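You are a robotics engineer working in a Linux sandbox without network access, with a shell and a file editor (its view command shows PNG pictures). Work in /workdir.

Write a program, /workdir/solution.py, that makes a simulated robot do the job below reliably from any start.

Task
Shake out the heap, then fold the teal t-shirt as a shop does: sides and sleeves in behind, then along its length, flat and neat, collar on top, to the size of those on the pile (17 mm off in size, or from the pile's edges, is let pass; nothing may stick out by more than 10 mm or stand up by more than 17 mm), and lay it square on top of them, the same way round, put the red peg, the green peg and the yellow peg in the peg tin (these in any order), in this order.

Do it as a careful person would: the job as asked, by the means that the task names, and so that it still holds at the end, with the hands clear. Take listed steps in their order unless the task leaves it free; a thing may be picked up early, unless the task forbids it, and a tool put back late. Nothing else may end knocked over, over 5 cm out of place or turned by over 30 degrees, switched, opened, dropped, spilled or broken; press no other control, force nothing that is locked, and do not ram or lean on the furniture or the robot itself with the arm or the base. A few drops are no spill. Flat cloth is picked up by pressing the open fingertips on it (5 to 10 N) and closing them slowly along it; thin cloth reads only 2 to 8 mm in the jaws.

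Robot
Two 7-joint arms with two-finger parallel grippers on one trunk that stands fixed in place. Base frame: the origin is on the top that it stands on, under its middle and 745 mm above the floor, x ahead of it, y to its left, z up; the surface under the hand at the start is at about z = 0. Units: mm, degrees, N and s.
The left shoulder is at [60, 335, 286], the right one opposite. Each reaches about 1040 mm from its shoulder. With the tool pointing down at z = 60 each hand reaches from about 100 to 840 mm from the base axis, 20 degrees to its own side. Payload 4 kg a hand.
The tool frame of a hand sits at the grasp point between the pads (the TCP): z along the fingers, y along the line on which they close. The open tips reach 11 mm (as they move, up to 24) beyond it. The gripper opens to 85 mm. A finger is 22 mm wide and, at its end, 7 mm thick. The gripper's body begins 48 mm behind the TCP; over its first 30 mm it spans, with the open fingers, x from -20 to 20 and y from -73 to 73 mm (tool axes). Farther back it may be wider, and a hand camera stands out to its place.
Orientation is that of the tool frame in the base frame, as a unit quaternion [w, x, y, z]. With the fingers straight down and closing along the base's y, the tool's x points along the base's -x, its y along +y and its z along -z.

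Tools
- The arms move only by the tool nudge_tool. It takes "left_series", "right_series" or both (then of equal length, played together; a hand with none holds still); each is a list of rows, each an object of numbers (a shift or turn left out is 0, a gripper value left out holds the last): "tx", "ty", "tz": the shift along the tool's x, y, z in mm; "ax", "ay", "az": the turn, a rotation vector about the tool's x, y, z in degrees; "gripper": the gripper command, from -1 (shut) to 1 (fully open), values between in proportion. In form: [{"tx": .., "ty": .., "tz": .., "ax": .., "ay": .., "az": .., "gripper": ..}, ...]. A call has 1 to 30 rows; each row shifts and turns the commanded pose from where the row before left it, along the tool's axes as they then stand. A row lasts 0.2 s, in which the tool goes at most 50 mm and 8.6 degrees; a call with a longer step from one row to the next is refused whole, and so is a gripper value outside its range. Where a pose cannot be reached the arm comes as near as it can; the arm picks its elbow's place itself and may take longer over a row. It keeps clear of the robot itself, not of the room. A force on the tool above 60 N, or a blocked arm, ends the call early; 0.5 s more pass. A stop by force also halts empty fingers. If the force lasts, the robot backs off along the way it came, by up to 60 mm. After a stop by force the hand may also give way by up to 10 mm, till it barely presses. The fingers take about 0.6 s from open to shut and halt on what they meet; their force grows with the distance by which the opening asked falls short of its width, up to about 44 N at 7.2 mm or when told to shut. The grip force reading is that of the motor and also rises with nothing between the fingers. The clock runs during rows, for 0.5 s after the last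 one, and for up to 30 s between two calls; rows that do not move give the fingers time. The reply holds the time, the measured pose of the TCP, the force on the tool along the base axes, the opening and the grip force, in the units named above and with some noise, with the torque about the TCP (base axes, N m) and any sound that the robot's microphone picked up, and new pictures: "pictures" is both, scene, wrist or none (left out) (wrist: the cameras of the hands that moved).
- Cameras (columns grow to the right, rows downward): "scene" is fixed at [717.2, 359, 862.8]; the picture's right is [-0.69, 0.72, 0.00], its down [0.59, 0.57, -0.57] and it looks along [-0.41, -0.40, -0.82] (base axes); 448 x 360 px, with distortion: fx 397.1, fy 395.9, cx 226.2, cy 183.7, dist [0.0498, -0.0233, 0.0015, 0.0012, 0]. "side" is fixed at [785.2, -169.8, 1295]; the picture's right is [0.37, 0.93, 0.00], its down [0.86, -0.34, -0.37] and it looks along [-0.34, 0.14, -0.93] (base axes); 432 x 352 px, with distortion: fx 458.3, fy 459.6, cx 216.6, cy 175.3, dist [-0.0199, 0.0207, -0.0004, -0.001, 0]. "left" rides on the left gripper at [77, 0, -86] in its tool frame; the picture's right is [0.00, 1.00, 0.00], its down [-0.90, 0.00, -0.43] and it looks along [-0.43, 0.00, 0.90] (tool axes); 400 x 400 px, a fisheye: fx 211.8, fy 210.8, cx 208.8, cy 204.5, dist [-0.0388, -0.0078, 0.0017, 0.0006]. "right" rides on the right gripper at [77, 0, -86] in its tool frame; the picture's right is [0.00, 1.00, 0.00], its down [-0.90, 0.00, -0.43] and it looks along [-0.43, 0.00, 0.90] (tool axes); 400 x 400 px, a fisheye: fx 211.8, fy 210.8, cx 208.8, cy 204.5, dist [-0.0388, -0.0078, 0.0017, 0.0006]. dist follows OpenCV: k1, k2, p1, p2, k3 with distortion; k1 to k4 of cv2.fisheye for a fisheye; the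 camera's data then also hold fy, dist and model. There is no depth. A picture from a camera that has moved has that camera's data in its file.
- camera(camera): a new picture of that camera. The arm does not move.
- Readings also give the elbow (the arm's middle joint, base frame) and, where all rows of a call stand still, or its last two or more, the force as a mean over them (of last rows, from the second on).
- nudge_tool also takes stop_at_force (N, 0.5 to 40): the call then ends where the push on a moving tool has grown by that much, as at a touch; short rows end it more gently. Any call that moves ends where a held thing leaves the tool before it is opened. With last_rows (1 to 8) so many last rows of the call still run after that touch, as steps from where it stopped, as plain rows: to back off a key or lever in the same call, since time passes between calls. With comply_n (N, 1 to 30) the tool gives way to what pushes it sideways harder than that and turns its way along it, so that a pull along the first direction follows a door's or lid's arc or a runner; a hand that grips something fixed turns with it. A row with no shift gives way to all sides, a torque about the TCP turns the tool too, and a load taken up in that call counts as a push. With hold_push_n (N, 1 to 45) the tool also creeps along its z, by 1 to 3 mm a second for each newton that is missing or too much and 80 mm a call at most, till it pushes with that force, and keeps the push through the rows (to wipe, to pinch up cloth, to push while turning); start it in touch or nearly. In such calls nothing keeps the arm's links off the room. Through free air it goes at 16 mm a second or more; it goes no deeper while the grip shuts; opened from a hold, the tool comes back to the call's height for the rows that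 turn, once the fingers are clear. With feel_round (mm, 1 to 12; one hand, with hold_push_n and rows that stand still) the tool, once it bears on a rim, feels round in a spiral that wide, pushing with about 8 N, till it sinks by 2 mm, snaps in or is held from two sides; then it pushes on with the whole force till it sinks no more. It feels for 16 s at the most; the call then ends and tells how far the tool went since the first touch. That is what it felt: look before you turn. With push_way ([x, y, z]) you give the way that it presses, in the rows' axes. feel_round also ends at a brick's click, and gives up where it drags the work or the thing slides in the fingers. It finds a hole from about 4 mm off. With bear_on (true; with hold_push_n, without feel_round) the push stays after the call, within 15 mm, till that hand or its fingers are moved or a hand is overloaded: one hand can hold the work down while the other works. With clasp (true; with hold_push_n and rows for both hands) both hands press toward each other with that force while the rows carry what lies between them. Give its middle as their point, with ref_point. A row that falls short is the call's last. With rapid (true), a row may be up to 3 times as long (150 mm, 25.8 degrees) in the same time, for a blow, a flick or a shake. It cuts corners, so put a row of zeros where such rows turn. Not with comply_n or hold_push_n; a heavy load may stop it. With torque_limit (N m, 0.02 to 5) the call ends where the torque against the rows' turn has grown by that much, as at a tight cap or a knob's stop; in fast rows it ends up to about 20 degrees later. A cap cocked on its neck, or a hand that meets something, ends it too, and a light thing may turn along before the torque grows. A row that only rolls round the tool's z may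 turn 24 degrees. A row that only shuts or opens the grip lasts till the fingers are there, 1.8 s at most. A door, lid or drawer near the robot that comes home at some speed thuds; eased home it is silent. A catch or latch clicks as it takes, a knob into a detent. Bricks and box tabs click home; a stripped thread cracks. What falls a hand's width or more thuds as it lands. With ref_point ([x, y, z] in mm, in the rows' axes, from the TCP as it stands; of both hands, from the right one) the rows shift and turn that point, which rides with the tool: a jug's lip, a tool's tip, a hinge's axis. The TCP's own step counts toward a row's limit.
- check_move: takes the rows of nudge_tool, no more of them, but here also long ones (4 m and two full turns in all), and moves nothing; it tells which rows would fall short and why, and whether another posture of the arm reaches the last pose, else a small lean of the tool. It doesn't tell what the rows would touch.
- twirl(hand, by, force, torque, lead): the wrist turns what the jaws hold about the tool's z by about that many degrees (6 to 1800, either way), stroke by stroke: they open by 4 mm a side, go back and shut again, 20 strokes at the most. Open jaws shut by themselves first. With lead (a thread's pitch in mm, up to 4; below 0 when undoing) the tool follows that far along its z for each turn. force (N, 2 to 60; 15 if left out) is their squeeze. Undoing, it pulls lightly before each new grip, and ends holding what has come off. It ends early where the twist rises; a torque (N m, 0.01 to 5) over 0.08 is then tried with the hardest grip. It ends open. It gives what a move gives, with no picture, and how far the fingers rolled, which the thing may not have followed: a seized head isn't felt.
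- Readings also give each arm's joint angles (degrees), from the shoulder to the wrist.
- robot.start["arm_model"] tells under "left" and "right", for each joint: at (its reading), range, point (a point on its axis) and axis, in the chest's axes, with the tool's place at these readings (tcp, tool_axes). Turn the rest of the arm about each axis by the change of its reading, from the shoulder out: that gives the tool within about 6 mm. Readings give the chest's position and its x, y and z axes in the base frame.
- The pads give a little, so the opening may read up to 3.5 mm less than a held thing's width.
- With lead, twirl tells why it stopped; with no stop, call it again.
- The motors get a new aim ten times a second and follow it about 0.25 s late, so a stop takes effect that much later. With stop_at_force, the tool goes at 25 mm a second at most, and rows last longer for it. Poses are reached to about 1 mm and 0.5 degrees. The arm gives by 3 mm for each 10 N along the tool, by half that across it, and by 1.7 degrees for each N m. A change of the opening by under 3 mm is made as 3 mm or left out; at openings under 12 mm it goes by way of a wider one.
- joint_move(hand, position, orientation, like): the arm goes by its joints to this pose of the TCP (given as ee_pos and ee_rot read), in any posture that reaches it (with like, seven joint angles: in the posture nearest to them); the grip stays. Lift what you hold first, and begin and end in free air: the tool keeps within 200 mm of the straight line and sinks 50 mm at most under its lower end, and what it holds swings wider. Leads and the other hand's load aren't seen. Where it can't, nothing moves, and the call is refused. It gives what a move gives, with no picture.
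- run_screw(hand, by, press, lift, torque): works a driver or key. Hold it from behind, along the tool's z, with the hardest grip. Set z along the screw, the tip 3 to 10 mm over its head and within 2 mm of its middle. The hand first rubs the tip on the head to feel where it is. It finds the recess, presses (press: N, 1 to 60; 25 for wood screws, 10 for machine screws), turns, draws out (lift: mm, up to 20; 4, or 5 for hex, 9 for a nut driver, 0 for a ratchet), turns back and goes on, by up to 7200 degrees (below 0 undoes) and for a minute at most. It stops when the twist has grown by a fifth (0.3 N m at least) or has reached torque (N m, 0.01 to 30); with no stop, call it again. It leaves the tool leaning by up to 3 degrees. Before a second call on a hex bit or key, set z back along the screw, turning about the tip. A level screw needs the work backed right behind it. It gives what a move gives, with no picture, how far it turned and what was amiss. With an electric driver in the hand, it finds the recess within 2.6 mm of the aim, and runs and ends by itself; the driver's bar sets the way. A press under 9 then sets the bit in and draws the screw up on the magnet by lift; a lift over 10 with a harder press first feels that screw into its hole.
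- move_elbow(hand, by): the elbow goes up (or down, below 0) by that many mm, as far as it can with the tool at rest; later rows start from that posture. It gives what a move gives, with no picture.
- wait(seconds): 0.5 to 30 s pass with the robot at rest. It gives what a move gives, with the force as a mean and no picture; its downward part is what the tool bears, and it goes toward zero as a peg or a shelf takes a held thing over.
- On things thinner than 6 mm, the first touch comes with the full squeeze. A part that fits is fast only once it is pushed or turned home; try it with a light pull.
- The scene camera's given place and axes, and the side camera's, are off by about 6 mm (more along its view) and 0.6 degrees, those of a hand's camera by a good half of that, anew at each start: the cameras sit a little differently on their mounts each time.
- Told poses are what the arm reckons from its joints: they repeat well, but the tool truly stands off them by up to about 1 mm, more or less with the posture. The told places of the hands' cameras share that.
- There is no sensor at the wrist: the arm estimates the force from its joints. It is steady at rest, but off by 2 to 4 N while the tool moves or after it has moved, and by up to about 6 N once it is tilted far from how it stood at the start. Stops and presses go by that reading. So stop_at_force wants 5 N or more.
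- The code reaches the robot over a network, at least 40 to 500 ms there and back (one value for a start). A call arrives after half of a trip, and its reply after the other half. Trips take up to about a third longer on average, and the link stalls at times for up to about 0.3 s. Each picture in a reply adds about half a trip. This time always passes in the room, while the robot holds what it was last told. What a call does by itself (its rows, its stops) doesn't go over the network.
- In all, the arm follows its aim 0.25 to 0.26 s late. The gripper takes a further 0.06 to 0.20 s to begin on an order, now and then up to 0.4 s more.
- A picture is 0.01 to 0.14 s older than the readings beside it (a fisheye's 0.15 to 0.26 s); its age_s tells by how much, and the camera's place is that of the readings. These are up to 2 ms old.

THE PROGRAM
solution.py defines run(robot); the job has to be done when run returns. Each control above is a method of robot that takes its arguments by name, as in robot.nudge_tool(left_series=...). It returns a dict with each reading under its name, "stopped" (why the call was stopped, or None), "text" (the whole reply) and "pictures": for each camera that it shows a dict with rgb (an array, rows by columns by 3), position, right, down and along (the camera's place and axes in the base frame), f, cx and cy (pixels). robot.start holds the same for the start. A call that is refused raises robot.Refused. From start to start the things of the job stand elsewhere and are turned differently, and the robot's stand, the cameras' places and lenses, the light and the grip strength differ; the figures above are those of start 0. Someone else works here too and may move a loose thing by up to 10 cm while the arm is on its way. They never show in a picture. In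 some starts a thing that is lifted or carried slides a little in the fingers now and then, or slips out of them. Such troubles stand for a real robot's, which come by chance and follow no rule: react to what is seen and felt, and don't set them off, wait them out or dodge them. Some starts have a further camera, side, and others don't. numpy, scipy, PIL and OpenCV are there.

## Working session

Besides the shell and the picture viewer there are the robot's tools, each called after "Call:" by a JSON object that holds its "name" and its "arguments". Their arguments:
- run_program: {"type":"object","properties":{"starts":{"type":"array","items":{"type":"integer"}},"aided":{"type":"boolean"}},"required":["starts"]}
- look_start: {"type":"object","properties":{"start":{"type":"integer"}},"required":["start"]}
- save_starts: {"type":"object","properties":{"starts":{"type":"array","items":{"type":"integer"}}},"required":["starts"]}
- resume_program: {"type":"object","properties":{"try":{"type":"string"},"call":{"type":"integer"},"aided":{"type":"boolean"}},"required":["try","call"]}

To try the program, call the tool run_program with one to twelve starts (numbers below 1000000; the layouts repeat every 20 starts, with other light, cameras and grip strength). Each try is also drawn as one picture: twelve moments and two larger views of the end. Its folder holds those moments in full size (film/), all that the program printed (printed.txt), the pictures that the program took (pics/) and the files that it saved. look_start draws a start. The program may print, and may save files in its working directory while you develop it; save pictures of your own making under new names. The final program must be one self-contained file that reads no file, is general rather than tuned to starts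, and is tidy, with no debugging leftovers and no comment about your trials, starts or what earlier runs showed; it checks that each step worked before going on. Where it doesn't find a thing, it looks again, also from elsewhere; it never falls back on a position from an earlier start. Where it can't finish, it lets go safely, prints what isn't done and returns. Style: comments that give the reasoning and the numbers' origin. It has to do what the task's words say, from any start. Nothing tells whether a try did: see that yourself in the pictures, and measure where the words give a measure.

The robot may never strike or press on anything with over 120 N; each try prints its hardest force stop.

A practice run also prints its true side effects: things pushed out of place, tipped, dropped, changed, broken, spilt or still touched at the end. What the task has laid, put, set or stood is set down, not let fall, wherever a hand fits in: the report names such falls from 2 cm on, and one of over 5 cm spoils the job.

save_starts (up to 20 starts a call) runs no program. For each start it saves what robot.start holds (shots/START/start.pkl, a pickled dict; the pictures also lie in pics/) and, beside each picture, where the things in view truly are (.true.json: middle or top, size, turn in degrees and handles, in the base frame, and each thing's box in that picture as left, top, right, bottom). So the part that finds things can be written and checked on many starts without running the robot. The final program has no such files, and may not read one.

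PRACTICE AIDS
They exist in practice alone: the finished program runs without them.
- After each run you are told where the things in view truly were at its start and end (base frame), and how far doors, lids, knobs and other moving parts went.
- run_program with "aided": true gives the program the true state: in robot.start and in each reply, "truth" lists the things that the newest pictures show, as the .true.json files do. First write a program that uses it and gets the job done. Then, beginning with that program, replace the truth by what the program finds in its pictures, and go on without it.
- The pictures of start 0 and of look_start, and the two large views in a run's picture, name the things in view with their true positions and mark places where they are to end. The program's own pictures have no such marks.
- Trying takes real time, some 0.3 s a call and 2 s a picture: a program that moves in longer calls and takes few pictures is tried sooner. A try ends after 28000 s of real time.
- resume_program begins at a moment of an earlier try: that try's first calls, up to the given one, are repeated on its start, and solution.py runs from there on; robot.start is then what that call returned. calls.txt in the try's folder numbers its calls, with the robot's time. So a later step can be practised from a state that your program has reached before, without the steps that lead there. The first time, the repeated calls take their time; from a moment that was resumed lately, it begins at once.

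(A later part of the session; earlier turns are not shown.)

```bash
cd /workdir; cat src/a_geometry.py src/b_arms.py
```

```text
"""Shake out the teal t-shirt, fold it, lay it on the pile, and put the pegs in the tin.

The two hand cameras, calibrated against themselves, draw a map of the table. On
it a clear lane is chosen, in which the shirt is lifted, shaken and laid down
until it lies open and face down. Both sides are folded in to the pile's width,
the hem is folded over them to the pile's length, and the shirt is turned over
on its way to the pile. There it is measured by the task's own terms: it is
patted down, laid anew or folded anew if it is amiss. The pegs come last.

Lengths are in mm, angles in degrees and forces in N, in the base frame. Where
there is a choice, each option gets a cost in mm of shortfall, and the cheapest wins.
"""
import itertools
from contextlib import suppress

import cv2
import numpy as np
from scipy import ndimage, optimize
from scipy.spatial.transform import Rotation

HANDS = ('left', 'right')
SIDE = {'left': 1, 'right': -1}
OTHER = {'left': 'right', 'right': 'left'}
SHOULDER = {hand: np.array([60.0, 335 * SIDE[hand], 286]) for hand in HANDS}      # as the robot's data give them
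PEGS = ('red', 'green', 'yellow')

# The shirt as it measures when it lies open (mm, from the middle of its hem).
WIDTH = 316.0        # across the body
LENGTH = 422.0       # to the two points of the neck
NECK = 55.0          # from the middle line to each of them
SLOPE = 0.47         # fall of the shoulders beyond them
SLEEVE = 240.0       # from the middle line to a sleeve's tip


class Trouble(Exception):
    """A step did not work; the message says which."""


class Missed(Trouble):
    """A pinch took no cloth, so the shirt still lies as it did."""


# ---------------------------------------------------------------- geometry

def unit(v):
    v = np.asarray(v, float)
    return v / (np.linalg.norm(v) + 1e-9)


def way(degrees):
    return np.array([np.cos(np.radians(degrees)), np.sin(np.radians(degrees))])


def bearing(v):
    return float(np.degrees(np.arctan2(v[1], v[0])))


def wrap(degrees, period=360.0, middle=0.0):
    return (degrees - middle + period / 2) % period - period / 2 + middle


def turned(points, degrees):
    c, s = way(degrees)
    return np.asarray(points, float) @ np.array([[c, s], [-s, c]])


def pose(xy, z, heading=0.0, lean=(0.0, 0.0)):
    """A hand pose as six numbers that can be blended linearly.

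    heading is the side of the tool on which the camera sits (the jaws close
    across it); lean is the way and angle by which the fingers leave the
    vertical. Blending headings never winds the wrist through its limit.
    """
    return np.array([xy[0], xy[1], z, heading, lean[0], lean[1]], float)


def attitude(p):
    """The rotation of a pose, or of each in an array."""
    heading, x, y = p[..., 3:].T
    return (Rotation.from_rotvec(np.stack([y, -x, 0 * x], -1), degrees=True)
            * Rotation.from_euler('xz', np.stack([0 * x + 180, heading], -1), degrees=True))


def pointing(p):
    return attitude(p).apply([0, 0, 1])


def shifted(p, dx=0.0, dy=0.0, dz=0.0):
    return p + np.array([dx, dy, dz, 0, 0, 0])


def tip_reach(opening):
    """How far the fingertips stand beyond the TCP: they swing on 57 mm links,
    from the given 11 mm when open to 24 mm when shut."""
    return np.sqrt(57.15 ** 2 - (opening / 2 - 5.3) ** 2) - 32.4


def strain(hand, poses):
    """How far poses lie outside the arm's comfortable range (0 inside it).

    From the arm model: upper arm 421, forearm 314, wrist to TCP 310 mm. The
    elbow's limits keep the wrist 245 to 735 mm from the shoulder, and the wrist
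    bends by 117 degrees at most; margins of 25 mm and 10 degrees or so are kept
    to these. The other arm fills 230 mm round its shoulder.
    """
    poses = np.atleast_2d(poses)
    angle = np.linalg.norm(poses[:, 4:], axis=1, keepdims=True) + 1e-9
    tool = np.c_[poses[:, 4:] / angle * np.sin(np.radians(angle)), -np.cos(np.radians(angle))]
    wrist = poses[:, :3] - 310 * tool
    span = wrist - SHOULDER[hand]
    length = np.linalg.norm(span, axis=1)
    along = span / length[:, None]
    up = [0, 0, 1] - along * along[:, 2:]
    up /= np.linalg.norm(up, axis=1, keepdims=True) + 1e-9
    a = np.clip((421 ** 2 - 314 ** 2 + length ** 2) / (2 * length), 0, 421)
    forearm = span - a[:, None] * along - np.sqrt(421 ** 2 - a ** 2)[:, None] * up
    bend = np.degrees(np.arccos(np.clip(
        (forearm * tool).sum(1) / np.linalg.norm(forearm, axis=1), -1, 1)))
    return (np.maximum(0, length - 712) + np.maximum(0, 275 - length) + 3 * np.maximum(0, bend - 106)
            + np.maximum(0, 230 - np.linalg.norm(wrist - SHOULDER[OTHER[hand]], axis=1)))


def unwound(hand, xy, heading, roll=158):
    """The nearest heading that keeps the wrist's roll off its end at 175 degrees."""
    ahead = bearing(np.asarray(xy)[:2] - SHOULDER[hand][:2])
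    return float(np.clip(heading, ahead - roll, ahead + roll))


def eased(hand, p):
    """The pose with the least change of lean that the arm reaches well."""
    change = np.stack(np.meshgrid(*[np.arange(-60, 61, 3.0)] * 2), -1).reshape(-1, 2)
    poses = p + np.c_[np.zeros((len(change), 4)), change]
    return poses[np.argmin(2 * strain(hand, poses) + np.linalg.norm(change, axis=1))]


def tip_pose(hand, xy, z, heading, lean=(0.0, 0.0)):
    """The pose that has the shut fingertips at a place. Cloth takes a twist,
    so heading and lean give way where the arm needs it."""
    tip = np.r_[xy, z]
    p = pose(xy, z, unwound(hand, xy, heading), lean)
    p[:3] = tip - tip_reach(0) * pointing(p)
    p = eased(hand, p)
    p[:3] = tip - tip_reach(0) * pointing(p)
    return p


def tip_of(p):
    return p[:3] + tip_reach(0) * pointing(p)


# A hand as balls (x, y, z in its tool frame, radius): knuckles, body, wrist and camera.
BALLS = np.array([[0, 35, -45, 28], [0, -35, -45, 28], [0, 0, -110, 45], [0, 0, -180, 48], [0, 0, -250, 50],
                  [0, 0, -310, 55], [80, 25, -100, 32], [80, -25, -100, 32]], float)


def gaps(first, second):
    """The room between two hands, for each pair from two arrays of poses."""
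    a, b = (poses[:, None, :3] + BALLS[:, :3] @ attitude(poses).inv().as_matrix() for poses in (first, second))
    distances = np.linalg.norm(a[:, None, :, None] - b[None, :, None], axis=-1)
    return (distances - BALLS[:, 3:] - BALLS[:, 3]).min((2, 3))


class Frame:
    """Axes on the table: u along the heading, v to the left of it."""

    def __init__(self, origin, heading):
        self.origin = np.asarray(origin, float)
        self.heading = float(heading)

    def at(self, u, v):
        return self.origin + turned(np.stack(np.broadcast_arrays(u, v), -1), self.heading)

    def local(self, xy):
        return turned(np.asarray(xy)[..., :2] - self.origin, -self.heading)


# -------------------------------------------------------------------- arms

# Out to the sides and above all that is on the table.
HOME = {hand: pose([400, SIDE[hand] * 440], 320) for hand in HANDS}


class Arms:
    """Turns lists of poses into rows, and keeps the latest readings."""

    def __init__(self, robot):
        self.robot = robot
        self.read = robot.start
        self.goal = {}
        self.aim = {}
        for hand in HANDS:
            # The last joint's reading tells which way round the heading is wound.
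            self.goal[hand] = pose((0, 0), 0, -SIDE[hand] * self.joints(hand)[6])
            self.resync(hand)

    def position(self, hand):
        return np.array(self.read[hand + '_ee_pos'], float)

    def rotation(self, hand):
        w, x, y, z = self.read[hand + '_ee_rot']
        return Rotation.from_quat([x, y, z, w])

    def joints(self, hand):
        return self.read[hand + '_joint angles']

    def opening(self, hand):
        return self.read[hand + '_gripper_width']

    def force(self, hand):
        return np.array(self.read[hand + '_wrist_force'], float)

    def resync(self, hand):
        """Take the measured pose as the one that the next rows start from."""
        position, rotation = self.position(hand), self.rotation(hand)
        self.aim[hand] = (position, rotation)
        tool = rotation.apply([0, 0, 1])
        lean = unit(tool[:2]) * np.degrees(np.arccos(np.clip(-tool[2], -1, 1)))
        upright = Rotation.from_rotvec([-lean[1], lean[0], 0], degrees=True) * rotation
        heading = wrap(bearing(upright.apply([1, 0, 0])), middle=self.goal[hand][3])
        self.goal[hand] = pose(position, position[2], heading, lean)

    def call(self, control, **arguments):
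        try:
            return getattr(self.robot, control)(**arguments)
        except self.robot.Refused as refusal:
            raise Trouble('the robot refused a move: %s' % refusal) from refusal

    def repose(self, hand, p):
        """Go to p by the joints, elbow up and the wrist mid-range, if the robot finds a way."""
        x, y, z, w = attitude(p).as_quat()
        try:
            self.read = self.call('joint_move', hand=hand, position=p[:3].tolist(), orientation=[w, x, y, z],
                                  like=[25, 25, 0, 95, 0, 65, 0])
        except Trouble:
            return False
        self.goal[hand] = p
        self.resync(hand)
        return not self.read['stopped']

    def untangle(self):
        """Bring both hands home when the arms are in each other's way. A joint
        move may sink by 50 mm, so it starts no lower than 170."""
        waiting = list(HANDS)
        for forward, aside, up in [(0, 0, 90), (0, 120, 40), (90, 0, 40), (-90, 60, 40)] * 2:
            for hand in waiting:
                p = shifted(self.goal[hand], forward, SIDE[hand] * aside, up)
                p[0], p[2] = np.clip(p[0], 220, 640), min(p[2], 420)
                with suppress(Trouble):
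                    self.move({hand: [eased(hand, p)]})
            for hand in waiting * 2:
                if hand in waiting and self.goal[hand][2] > 170 and self.repose(hand, HOME[hand]):
                    waiting.remove(hand)
            if not waiting:
                return
        raise Trouble('the arms are stuck')

    def travel(self, posts, pictures='none'):
        """Take empty hands to poses in free air, first up over all that is on the table."""
        def legs():
            return {hand: [eased(hand, shifted(self.goal[hand], dz=max(0, 150 - self.goal[hand][2]))), (post, 85)]
                    for hand, post in posts.items()}

        try:
            self.move(legs(), pictures=pictures)
        except Trouble:
            self.untangle()
            self.move(legs(), pictures=pictures)

    def plan(self, legs, step, twist):
        """The waypoints, at most step mm and twist degrees apart, of legs that are
        played together: {hand: [pose or (pose, opening[, least rows])]}."""
        points = {hand: [(self.goal[hand], None)] for hand in legs}
        for i in range(max(map(len, legs.values()))):
            now = {}
            count = 1
            for hand, path in legs.items():
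                start = points[hand][-1][0]
                leg = path[i] if i < len(path) else start
                p, opening, least = (leg + (1,))[:3] if isinstance(leg, tuple) else (leg, None, 1)
                turn = np.hypot(p[3] - start[3], np.linalg.norm(p[4:] - start[4:]))
                count = max(count, least, np.linalg.norm(p[:3] - start[:3]) / step, turn / twist)
                now[hand] = (start, p, opening)
            count = int(np.ceil(count))
            for hand, (start, p, opening) in now.items():
                points[hand] += [(start + (p - start) * k / count, opening) for k in range(1, count + 1)]
        return {hand: path[1:] for hand, path in points.items()}

    def series(self, points):
        """Waypoints as the tool's arguments: steps along the tool's own axes."""
        series = {}
        for hand, path in points.items():
            position, rotation = self.aim[hand]
            rows = series[hand + '_series'] = []
            for p, opening in path:
                shift = rotation.inv().apply(p[:3] - position)
                turn = (rotation.inv() * attitude(p)).as_rotvec(degrees=True)
                position, rotation = p[:3], attitude(p)
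                rows.append(dict(zip(('tx', 'ty', 'tz', 'ax', 'ay', 'az'), np.r_[shift, turn].round(3).tolist())))
                if opening is not None:
                    rows[-1]['gripper'] = float(np.clip(opening / 42.5 - 1, -1, 1))
        return series

    def reaches(self, legs):
        """Whether the arms could play these legs from where they are."""
        return 'short by' not in self.call('check_move', **self.series(self.plan(legs, 400, 60)))['text']

    def move(self, legs, step=46.0, loaded=False, pictures='none', **options):
        """Play legs together, in rows just under the robot's limits of 50 mm and 8.6 degrees.

        Rows add to the commanded pose, not to the measured one. In free air
        the two agree, so the measured pose is taken over to shed drift; a
        loaded hand is bent away from its command, which is then kept. Falling
        short, or any stop but a touch that was asked for, is raised as Trouble.
        """
        points = self.plan(legs, step, 7.5)
        if pictures == 'wrist':
            # The arm lags by 0.25 s and the picture by as much again: stand still for it.
            points = {hand: path + path[-1:] * 2 for hand, path in points.items()}
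        total = len(next(iter(points.values())))
        for i in range(0, total, 30):
            part = {hand: path[i:i + 30] for hand, path in points.items()}
            self.read = self.call('nudge_tool', **self.series(part), **options,
                                  pictures=pictures if i + 30 >= total else 'none')
            stopped = self.read['stopped']
            for hand, path in part.items():
                self.goal[hand] = path[-1][0]
                self.aim[hand] = (self.goal[hand][:3], attitude(self.goal[hand]))
            # A load of 40 N bends the arm by 12 mm; more than that is a pose not reached.
            short = any(np.linalg.norm(self.position(hand) - self.goal[hand][:3]) > 12 for hand in legs)
            if stopped or short or not loaded:
                for hand in legs:
                    self.resync(hand)
            if stopped and 'stop_at_force' in options:
                break
            if stopped or short:
                raise Trouble('a move %s' % (stopped or 'fell short'))
        return self.read

    def insist(self, legs, **options):
        """A move that opens or shuts the jaws. The robot halts it when cloth
        shifts between them, so what is left of it is played again."""
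        for _ in range(2):
            try:
                return self.move(legs, **options)
            except Trouble:
                if 'left the tool' not in (self.read['stopped'] or ''):
                    raise
                done = min(np.argmin([np.linalg.norm((leg[0] if isinstance(leg, tuple) else leg)[:3]
                                                     - self.position(hand)) for leg in path])
                           for hand, path in legs.items())
                legs = {hand: path[done:] for hand, path in legs.items()}
        return self.move(legs, **options)

    def touch_down(self, hand, lowest):
        """Sink till the hand meets something, or its TCP is at the lowest height.
        At 12 mm a second the stop's delay adds 10 N; 6 N is above the reading's noise."""
        p = self.goal[hand]
        self.move({hand: [shifted(p, dz=lowest - p[2])]}, step=2.5, stop_at_force=6)
        return self.goal[hand]
```

```bash
cd /workdir; cat src/g_fold.py
```

```text
# ------------------------------------------------------------------ folding

PILE_TOP = 51.0      # two folded shirts on their board
THICK = 21.0         # each of them
RIM = 2.0            # of their outline lies in shade and is not seen as pink
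LAYER = 3.2          # the height of one layer of cloth in a fold
NARROWER = 4.0       # the side folds' lines, than the pile: the strip spreads when it is folded again
DRAG = 7.0           # the laid shirt springs back by this when it is let go
STATIONS = np.array([30, 90, 150, 210, 270, 330, 375])       # where the strip's width is measured
PATIENCE = 1800.0    # seconds, six attempts' worth, after which only one more is made

# What the task lets pass (mm).
TOLERANCE = {'size': 17, 'edges': 17, 'sticks out': 10, 'stands up': 17}


def pink(pictures, top):
    """Cells of the colour of the pile's top shirt, at the height where that is widest."""
    cells = agreed([flatten(p, top - 16) for p in pictures], lambda rgb: coloured(rgb, 'pink'))
    return morph(cells, cv2.MORPH_OPEN, 3)


def top_shirt(pictures, top):
    """The pile's outline, or None. The red carpet can look pink too; the pile is
    the bluest patch that has about a folded shirt's 420 cm2, or half of that in view."""
    labels, count = ndimage.label(ndimage.binary_fill_holes(pink(pictures, top)))
    hues = [np.where(valid, hsv(rgb)[0], np.nan) for rgb, valid in (flatten(p, top - 16) for p in pictures)]
    patches = [labels == label for label in range(1, count + 1)]
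    found = [(np.nanmedian([hue[patch] for hue in hues]), patch) for patch in patches
             if 20000 < patch.sum() * CELL ** 2 < 60000]
    hue, patch = min(found, key=lambda option: option[0], default=(360, None))
    return patch if hue < 339 else None


class Folder(Opener):
    """Folds the open shirt and lays it on the pile."""

    def __init__(self, robot):
        super().__init__(robot)
        self.pile = None                 # its frame, and below it what else find_pile measures
        self.length = self.width = self.top = self.edges = None
        self.surface = None              # points on the top of the shirt that lies on it
        self.strictness = 1.0            # the share of the task's tolerances that is let pass
        self.last_attempt = False

    def again(self, step, *arguments):
        """A pinch that missed has spoilt nothing: look, and try once more."""
        for _ in range(2):
            try:
                return step(*arguments)
            except Missed as missed:
                print('Trying again:', missed)
                self.release()
                self.look(z=8)
        return step(*arguments)

    def views_round(self, xy):
        """Four views, each from above one quarter of the pile. Each sees the edges
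        next to it nearly end on, and together they tell heights."""
        self.park('left')
        return [self.view_from_above(xy + offset, 230) for offset in ((65, 60), (-45, 60), (-45, -60), (65, -60))]

    def find_pile(self):
        """Measure the pile's top shirt: its frame (u from the collar to the fold), size and height."""
        for y in (-200, -400, 200):
            self.look(y)
            mask = top_shirt(self.pictures, PILE_TOP)
            if mask is not None:
                pictures = self.views_round(MAP[mask].mean(0))
                mask = top_shirt(pictures, PILE_TOP)
            if mask is not None:
                break
        else:
            raise Trouble('the pile was not found')
        # This height carries the camera's own error, which then drops out of the sizes.
        self.top = np.percentile(relief(pictures, mask, PILE_TOP - THICK)[:, 2], 96)
        mask = ndimage.binary_fill_holes(largest(pink(pictures, self.top) & morph(mask, cv2.MORPH_DILATE, 12)))
        self.pile, length, width = package(mask)
        self.length, self.width = length + 2 * RIM, width + 2 * RIM
        self.edges = [side + RIM for side in sides(mask, self.pile, self.length, self.width)]

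    def turn_over(self, grips, across, radii, layers):
        """Poses that carry the pinched edge to its mirror place beyond the fold.

        across is the way from the edge to the fold and on, radii the cloth between
        each hand and the fold, layers how many will then lie under its fingertips.
        """
        path = []
        for angle in np.arange(22.5, 181, 22.5):
            c, s = way(angle)
            poses = {}
            for hand, p in grips.items():
                # Under the circle round the fold, so that the cloth never pulls; but near it
                # on the way down, for a slack belly would sweep up what lies there.
                rise = 0.85 * radii[hand] * s
                if angle < 90:
                    rise = min(rise, 0.8 * radii[hand] * (1 - c) + 30 * s)
                poses[hand] = tip_pose(hand, tip_of(p)[:2] + across * radii[hand] * (1 - c),
                                       rise + LAYER * layers[hand] * angle / 180, p[3], p[4:] - across * angle / 18)
            path.append(poses)
        return path

    def side_spots(self, frame, side):
        """Ways to take a side, best first: by the hem and on the sleeve, where they
        lie farthest out. Turned a little, the hand by the hem can lean to reach farther."""
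        out = way(frame.heading + 90 * side)

        def best(places):
            options = []
            for u, extra in places:
                edge = self.shirt.edge(frame.at(u, 0), out)
                for bite in (9, 15, 21, 27, 33):
                    spot = Spot(frame.at(u, side * (edge - bite)), bearing(out))
                    options.append((20 * self.table.cramped(spot) + bite + extra - 0.3 * edge, spot))
            return min(options, key=lambda option: option[0])[1]

        # The sleeves reach out between 280 and 370 mm from the hem.
        far = best([(u, 0.15 * abs(u - 340)) for u in range(280, 371, 10)])
        near = best([(22, 0), (34, 6), (50, 20)])
        if max(self.table.walled(near), self.table.walled(far)) > 4:
            raise Trouble('there is no room for a hand beside the shirt')
        options = []
        for freedom, order in itertools.product((0, 45), (HANDS, HANDS[::-1])):
            spots = dict(zip(order, (Spot(near.xy, near.outward, freedom=freedom), far)))
            options.append((pinch_poses(spots)[0] + freedom + 10 * (order[0] == HANDS[side < 0]), spots))
        return [spots for _, spots in sorted(options, key=lambda option: option[0])]

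    def fold_side(self, frame, side, line):
        """Fold one side over; line(u) is how far from the middle the fold is to lie."""
        out = way(frame.heading + 90 * side)

        def path(grips):
            tips = {hand: frame.local(tip_of(p)) for hand, p in grips.items()}
            # The second sleeve comes down on the first.
            return self.turn_over(grips, -out, {hand: side * v - line(u) for hand, (u, v) in tips.items()},
                                  {hand: 7 if side > 0 and u > LENGTH / 2 else 4 for hand, (u, v) in tips.items()})

        for spots in self.side_spots(frame, side):
            poses = pinch_poses(spots)[1]
            legs = together(approach(poses) + path(poses))
            if self.arms.reaches({hand: leg + list(wiped(hand, leg[-1], -40 * out)) for hand, leg in legs.items()}):
                break
        else:
            raise Trouble('a side of the shirt is out of reach')
        self.carry(path(self.pinch(spots)), step=30)
        self.check_grip()
        self.release(opening=30, wipe=-40 * out)

    def strip_edges(self, frame, side):
        return np.array([self.shirt.edge(frame.at(u, 0), way(frame.heading + 90 * side)) for u in STATIONS])

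    def fold_sides(self, frame):
        """The second fold makes up for where the first one came to lie."""
        half = (self.width - NARROWER) / 2
        self.again(self.fold_side, frame, -1, lambda u: half)
        self.look(z=6)
        done = np.poly1d(np.polyfit(STATIONS, self.strip_edges(frame, -1), 1))
        self.again(self.fold_side, frame, 1, lambda u: half + np.clip(half - 3 - done(u), -12, 12))
        self.look(z=8)
        widths = self.strip_edges(frame, 1) + self.strip_edges(frame, -1) - self.width
        # A strip that is too narrow spreads again by up to 10 mm when it hangs.
        self.demand({'size': max(widths.max(), -widths[3:].mean() - 10)})

    def end_spots(self, frame, end, opening, bite, floor):
        """The two corners at the far (1) or near (-1) end of the strip or the
        folded shirt, 71 mm to either side, where the flaps lie. The cameras face apart."""
        out = end * way(frame.heading)
        spots = {}
        for hand in HANDS:
            start = frame.at(0, SIDE[hand] * 71)
            spots[hand] = Spot(start + (self.shirt.edge(start, out) - bite) * out, bearing(out), opening, 30, floor,
                               camera=frame.heading + 90 * SIDE[hand])
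        return spots

    def fold_length(self, heading):
        """Bring the hem over the sleeves, which keeps them in. The chest is still underneath."""
        frame, length, _ = package(self.shirt.mask, heading)
        out = way(frame.heading)
        grips = self.pinch(self.end_spots(frame, -1, 40, 9, 1.0))
        line = length / 2 - self.length
        radii = {hand: line - frame.local(tip_of(p))[0] for hand, p in grips.items()}
        self.carry(self.turn_over(grips, out, radii, dict.fromkeys(HANDS, 8)), step=30)
        self.check_grip()
        self.release(opening=30, wipe=45 * out)

    def transfer(self, heading, end, floor):
        """Take the folded shirt by its fold, peel it up, and lay it on the pile collar first.
        The face that hangs towards the robot comes to lie on top: so it is turned
        over if the fold is its near end (-1), and not if that is its far end (1)."""
        frame, length, _ = package(self.shirt.mask, heading)
        # The outer finger stands 12 mm beyond the fold, so that all layers come.
        grips = self.pinch(self.end_spots(frame, end, 56, 16, floor + 3), self.pile.heading - frame.heading)
        tips = {hand: frame.local(tip_of(p)) * [end, 1] for hand, p in grips.items()}
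        held = np.mean([u for u, _ in tips.values()])
        hang = length - 36

        def over(place, u, z):
            # The wrists stay out beyond x = 330, else the left arm would meet the right shoulder.
            lean = np.degrees(np.arcsin(np.clip(330 - place.at(u, 0)[0], 0, 200) / 334))
            # If the fold is askew, so are the hands, and the shirt's sides hang plumb and lie square.
            c, s = way(np.interp(z, [PILE_TOP + 40, hang + PILE_TOP], [0, 90]))
            c *= 1 if place is self.pile else end
            return {hand: tip_pose(hand, place.at(u + c * (along - held), aside), z + s * (along - held),
                                   grips[hand][3] + place.heading - frame.heading,
                                   -SIDE[hand] * 6 * way(place.heading + 90) - lean * way(place.heading))
                    for hand, (along, aside) in tips.items()}

        # The collar comes down 20 mm beyond its place and is dragged there, which keeps the layers taut.
        first, last = -self.length / 2 - 20, held + DRAG
        clear = hang + PILE_TOP + 50
        peeled = end * (held - 0.7 * hang)
        self.carry([over(frame, end * (held - 25), floor + 50), over(frame, peeled, floor + hang + 10),
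                    over(frame, peeled, clear), over(self.pile, first, clear)], step=35)
        self.check_grip()
        self.carry([over(self.pile, first, clear - 35), over(self.pile, first + 70, clear - 80),
                    over(self.pile, last - 30, PILE_TOP + 40), over(self.pile, last, PILE_TOP + 14)], step=25)
        self.check_grip()
        self.release(opening=40, wipe=40 * way(self.pile.heading))

    def inspect(self):
        """Measure the shirt on the pile by each of the task's terms (mm)."""
        pictures = self.views_round(self.pile.origin)
        # Against the white board, the middle of a blurred edge lies at a higher level than against wood.
        shirt = self.shirt = Shirt(pictures, self.top + 12, 0.07)
        if shirt.area < 0.6 * self.length * self.width or not shirt.chest_up:
            raise Trouble('the shirt does not lie on the pile with its chest up')
        beyond = (abs(self.pile.local(MAP[pink(pictures, self.top)])) - [self.length / 2, self.width / 2]).max(1)
        # 40 cells of pink, 1.6 cm2, more than 5 mm beyond where the pile was measured.
        if ((beyond > 5) & (beyond < 40)).sum() > 40:
            raise Trouble('the pile has moved')
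        frame, length, width = package(shirt.mask, self.pile.heading)
        edges = sides(shirt.mask, self.pile, self.length, self.width)
        self.surface = relief(pictures, shirt.mask, self.top)
        heights = self.surface[:, 2]
        return {'size': max(abs(length - self.length), abs(width - self.width)),
                'edges': max(abs(own - below).max() for own, below in zip(edges, self.edges)),
                'sticks out': max(side.max() - np.median(side) for side in sides(shirt.mask, frame, length, width)),
                'stands up': np.percentile(heights, 99.5) - min(np.median(heights), self.top + THICK)}

    def pat(self):
        """Press the highest places down. The layers arch over the sleeves, and stay flat once pressed."""
        points = self.surface
        # Places 10 mm and more above the rest; the fingertips flatten about 32 mm round them.
        level = min(np.median(points[:, 2]), self.top + THICK) + 10
        for _ in range(5):
            high = points[points[:, 2] >= max(level, points[:, 2].max() - 1), :2]
            if not len(high):
                break
            xy = high[np.argmin(np.linalg.norm(high - np.median(high, axis=0), axis=1))]
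            points = points[np.linalg.norm(points[:, :2] - xy, axis=1) > 32]
            above = tip_pose('right', xy, PILE_TOP + 48, self.pile.heading)
            self.arms.move({'right': [(above, 20), (above, 20, 2)]})
            # 12 N squeeze the folded shirt to about 9 mm.
            self.arms.move({'right': [shifted(above, dz=-41)]}, step=5, stop_at_force=12)
            self.arms.move({'right': [above]})

    def amiss(self, faults):
        return [name for name, fault in faults.items() if fault > self.strictness * TOLERANCE[name]]

    def demand(self, faults):
        if self.amiss(faults) and not self.last_attempt:
            raise Trouble('the fold is amiss in its %s' % ', '.join(self.amiss(faults)))

    def accept(self, faults):
        report = ', '.join('%s %.0f mm' % fault for fault in faults.items())
        if self.amiss(faults):
            raise Trouble('the shirt on the pile is amiss: ' + report)
        print('The shirt lies on the pile:', report)

    def fold_and_lay(self):
        frame = self.open_shirt()
        self.fold_sides(frame)
        self.again(self.fold_length, frame.heading)
        # The pile may have been moved meanwhile.
        self.find_pile()
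        self.look(z=15)
        # The fold is still a loose roll, which gives 6 to 18 mm of length when the shirt hangs by it.
        self.demand({'size': abs(package(self.shirt.mask, frame.heading)[1] + 12 - self.length) - 6})
        self.again(self.transfer, frame.heading, -1, 0)
        faults = self.inspect()
        # Each time it hangs, the flaps slide out by about 10 mm; a third time would spoil its size.
        for _ in range(2):
            if set(self.amiss(faults)) - {'stands up'}:
                self.transfer(self.pile.heading, 1, PILE_TOP)
                faults = self.inspect()
        # Patting costs nothing, so it begins well under the 17 mm that are let pass.
        for limit in (11, 13, 13):
            if faults['stands up'] > limit and set(self.amiss(faults)) <= {'stands up'}:
                self.pat()
                faults = self.inspect()
        self.accept(faults)

    def stack_shirt(self):
        """A fold that comes out badly is shaken out and made anew. The first
        attempts keep a margin to the task's limits, for the error of measuring."""
        self.find_pile()
        for self.strictness in (0.8, 0.87, 0.94, 1.0, 1.0):
            try:
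                return self.fold_and_lay()
            except Trouble as trouble:
                print('Folding anew:', trouble)
                self.abandon()
            if self.arms.read['clock'] > PATIENCE:
                break
        self.strictness, self.last_attempt = 1.0, True
        self.fold_and_lay()
```

```bash
cd /workdir; cat src/i_job.py src/e_cloth.py
```

```text
# ------------------------------------------------------------------ the job

class Job(PegPacker):

    stacked = False

    def survey(self):
        """Calibrate the hand cameras, map the table and choose the lane."""
        # The hands start with their cameras towards the robot; they swing round where they have room.
        apart = {hand: pose([400, SIDE[hand] * 210], 380, self.arms.goal[hand][3]) for hand in HANDS}
        self.arms.travel(apart)
        for hand in HANDS:
            self.arms.repose(hand, pose(apart[hand], 380))
        self.calibrate()
        for y in (-150, 150):
            self.look(y)
        self.lane = self.table.lane()

    def do_shirt(self):
        self.survey()
        try:
            self.stack_shirt()
            self.stacked = True
        finally:
            self.abandon()

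    def check_shirt(self):
        """The pegs were handled close to the pile."""
        if self.stacked:
            self.strictness = 1.0
            self.accept(self.inspect())

    def clear_hands(self):
        self.arms.travel(HOME)


def run(robot):
    job = Job(robot)
    for name, step in (('folding and stacking the shirt', job.do_shirt),
                       ('putting the pegs in the tin', job.pack_pegs),
                       ('leaving the shirt neat on the pile', job.check_shirt),
                       ('drawing the hands back', job.clear_hands)):
        try:
            step()
        except Trouble as trouble:
            print('Not done: %s, because %s' % (name, trouble))


# ------------------------------------------------------------ handling cloth

class Spot:
    """A place to pinch: the point between the fingertips, the bearing out of the cloth along
    which they close, how far that may be turned and, if it matters, the camera's side."""

    def __init__(self, xy, outward, opening=40.0, freedom=0.0, floor=0.5, camera=None):
        self.xy, self.outward, self.opening = np.asarray(xy, float), outward, opening
        self.freedom, self.floor = freedom, floor
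        self.headings = wrap(outward + np.array([90, 270])) if camera is None else np.array([camera])

    def poses(self, hand, then=0.0):
        """The costs and the poses that have both fingertips on the floor, best first.

        The wrist must be free to turn by then degrees afterwards. The hand may
        lean only about the line of closing, else one fingertip would lift; less
        far towards the camera's side, where the camera would meet the table.
        """
        lean = np.arange(-30, 46, 3.0)
        c, s = way(lean)
        reach = tip_reach(self.opening)
        costs, poses = [], []
        for slew in np.arange(-self.freedom, self.freedom + 1, 15.0):
            for heading in self.headings + slew:
                # The pad, 22 mm wide, lands on its corner when it leans.
                xy, z = self.xy - np.outer((reach - 8) * s, way(heading)), self.floor + reach * c + 11 * abs(s)
                poses.append(np.c_[xy, z, 0 * lean + heading, np.outer(lean, way(heading))])
                # Upright is best; a roll of over 135 degrees from mid-range nears the wrist's end.
                wound = abs(heading + then + 25 * SIDE[hand])
                costs.append(abs(lean) + 2 * strain(hand, poses[-1]) + 0.4 * abs(slew) + 0.03 * abs(heading + then / 2)
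                             + 2 * max(0, wound - 135) + 6 * abs(heading - unwound(hand, self.xy, heading, 150)))
        costs, poses = np.concatenate(costs), np.concatenate(poses)
        best = np.argsort(costs)[:120]
        return costs[best], poses[best]


def pinch_poses(spots, then=0.0):
    """The cost and the poses of the best pinches that keep the hands 30 mm apart."""
    costs, poses = zip(*(spot.poses(hand, then) for hand, spot in spots.items()))
    total = costs[0] if len(spots) == 1 else costs[0][:, None] + costs[1] + 8 * np.maximum(0, 30 - gaps(*poses))
    best = np.unravel_index(total.argmin(), total.shape)
    return total.min(), {hand: options[i] for hand, options, i in zip(spots, poses, best)}


def approach(poses):
    """The way down to pinches, from 130 mm above them."""
    return [{hand: eased(hand, shifted(p, dz=130)) for hand, p in poses.items()},
            {hand: shifted(p, dz=14) for hand, p in poses.items()}]


def wiped(hand, p, wipe):
    """Poses that draw the fingertips along the cloth from p, and then lift them."""
    tip = tip_of(p)
    out = tip_pose(hand, tip[:2] + wipe, tip[2], p[3], p[4:])
    return out, eased(hand, shifted(out, dz=70))


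def together(path):
    """Poses of both hands, one pair after the other, as legs."""
    return {hand: [poses[hand] for poses in path] for hand in path[0]}


class Hands:
    """Looking, pinching, carrying and letting go."""

    def __init__(self, robot):
        self.arms = Arms(robot)
        self.table = Table()
        self.lane = None
        self.shirt = None
        self.pictures = []               # of the last look with both hands
        self.picture = None              # of the last look with one
        self.errors = {hand: np.zeros(3) for hand in HANDS}

    def photo(self, hand):
        return corrected(balanced(self.arms.read['pictures'][hand]), self.arms.rotation(hand), self.errors[hand])

    def calibrate(self):
        """Turned about the upright through its own lens, a hand camera must see
        the same table. By how much it does not, tells how far off it sits."""
        shots, turns = [], []
        for heading in (55, -55):
            self.arms.travel({hand: pose([465, SIDE[hand] * 130] - 77 * way(heading), 400, heading)
                              for hand in HANDS}, 'wrist')
            shots.append({hand: self.photo(hand) for hand in HANDS})
            turns.append(attitude(pose((0, 0), 0, heading)).as_matrix()[:2, :2])
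        for hand in HANDS:
            error = np.linalg.solve(turns[1] - turns[0], displacement(shots[0][hand], shots[1][hand]))
            # The told error is about 4 mm and 0.4 degrees, 5 mm in all; thrice that is a false match.
            if np.linalg.norm(error) < 16:
                self.errors[hand][:2] += error

    def look(self, y=None, z=4.0):
        """Both hand cameras from 400 mm up: each sees the whole lane past its fingers."""
        arms = self.arms
        y = self.lane.at(LENGTH / 2, 0)[1] if y is None else y
        posts = {hand: eased(hand, pose([390, y + SIDE[hand] * 135], 400)) for hand in HANDS}
        arms.travel(posts, 'wrist')
        self.pictures = [self.photo(hand) for hand in HANDS]
        for hand in HANDS:
            # The upper arm's roll creeps from move to move, till the elbows get in the way.
            if abs(arms.joints(hand)[2]) > 20:
                arms.repose(hand, posts[hand])
        self.shirt = Shirt(self.pictures, z)
        self.table.update(self.pictures, self.shirt)

    def view_from_above(self, xy, z):
        """The right hand's picture, with its camera over xy and its TCP at height z."""
        self.arms.travel({'right': eased('right', pose(xy - [70, 0], z))}, 'wrist')
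        self.picture = self.photo('right')
        return self.picture

    def park(self, hand):
        self.arms.travel({hand: HOME[hand]})

    def pinch(self, spots, then=0.0, pinned=1.0, least=0.8):
        """Press the open fingertips on the cloth and shut them along it.

        Pinned, the hand moves in as the jaws shut, so that the inner finger
        stands still and the cloth behind it is not dragged.
        """
        arms = self.arms
        poses = pinch_poses(spots, then)[1]
        arms.move({hand: [(p, spots[hand].opening) for p in leg] for hand, leg in together(approach(poses)).items()})
        free = {hand: arms.force(hand)[2] for hand in poses}
        arms.move({hand: [(p, None, 2)] for hand, p in poses.items()}, loaded=True)
        legs = {}
        for hand, spot in spots.items():
            # The arm gives 0.3 mm a newton; 5 to 10 N are wanted.
            push = arms.force(hand)[2] - free[hand]
            p = shifted(poses[hand], dz=0.3 * (max(push, 0) - np.clip(push, 4, 8)))
            closing = way(wrap(p[3] + 90, 180, middle=spot.outward))
            legs[hand] = []
            for left in (0.8, 0.6, 0.4, 0.2, 0.0):
                inward = -closing * (1 - left) * (spot.opening / 2 - 2) * pinned
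                rise = tip_reach(left * spot.opening) - tip_reach(spot.opening)
                legs[hand].append((shifted(p, *inward, rise), left * spot.opening))
            legs[hand].append((legs[hand][-1][0], 0, 3))
        arms.insist(legs, loaded=True)
        for hand in spots:
            if not self.holding(hand) or arms.opening(hand) < least:
                raise Missed('the %s hand got too little cloth' % hand)
        return {hand: arms.goal[hand] for hand in spots}

    def holding(self, hand):
        """Empty jaws read 0; cloth reads 2 to 8 mm, a wad of it more."""
        return 0.8 < self.arms.opening(hand) < 27

    def check_grip(self):
        for hand in HANDS:
            if not self.holding(hand):
                raise Trouble('the cloth has slipped from the %s hand' % hand)

    def release(self, hands=HANDS, opening=34, wipe=None):
        """Open, and draw the fingers out along themselves. A pinch leaves a ridge;
        a wipe (mm, out of the cloth) strokes it flat with the inner finger."""
        legs = {}
        for hand in hands:
            p = self.arms.goal[hand]
            if wipe is None:
                out = shifted(p, *(-45 * pointing(p)))
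                legs[hand] = [(shifted(p, dz=2), opening), (shifted(p, dz=4), opening, 2), out,
                              eased(hand, shifted(out, dz=45))]
            else:
                out, up = wiped(hand, p, wipe)
                legs[hand] = [(shifted(p, dz=2), opening), (shifted(p, *(4 * unit(wipe)), 1), opening, 2),
                              (out, opening, 4), up]
        self.arms.insist(legs)

    def pair(self, u, v, z, half, headings, turn=0.0, lean=0.0):
        """Poses with the fingertips round a point of the lane, half to each side of it.
        With turn 0 they stand abreast; lean sets the wrists apart."""
        line = way(self.lane.heading + 90 + turn)
        poses = {}
        for hand in HANDS:
            xy = self.lane.at(u, v) + SIDE[hand] * half * line
            poses[hand] = tip_pose(hand, xy, z, unwound(hand, xy, headings[hand], 145), -SIDE[hand] * lean * line)
        return poses

    def carry(self, path, **options):
        self.arms.move(together(path), **options)

    def abandon(self):
        """After a mishap: lay down in the lane whatever the hands still hold. It is
        lifted clear first, so that it sweeps nothing along, and drawn out as it comes down."""
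        arms = self.arms
        for _ in range(3):
            try:
                held = [hand for hand in HANDS if self.holding(hand)]
                if any(tip_of(arms.goal[hand])[2] > 50 for hand in held):
                    self.carry([{hand: eased(hand, shifted(p, dz=max(0, 300 - p[2])))
                                 for hand, p in arms.goal.items()}])
                    headings = {hand: np.clip(arms.goal[hand][3], -90, 90) for hand in HANDS}
                    if len(held) == 2:
                        # Nearer together than they are, for taut cloth would snap back when let go.
                        half = np.linalg.norm(arms.position('left') - arms.position('right')) / 2 - 30
                        path = [self.pair(u, 0, z, np.clip(half, 70, 140), headings, lean=6)
                                for u, z in ((340, 460), (20, 12))]
                    else:
                        side, idle = SIDE[held[0]], OTHER[held[0]]
                        path = [dict(self.pair(u, -side * 150, z, 150, headings), **{idle: shifted(HOME[idle], dz=100)})
                                for u, z in ((120, 500), (340, 490), (20, 12))]
                    self.carry(path)
                # Jaws that read empty may still have a thread of cloth.
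                shut = [hand for hand in HANDS if arms.opening(hand) < 27]
                if shut:
                    self.release(shut)
                return
            except Trouble as trouble:
                print('Trying again:', trouble)
```

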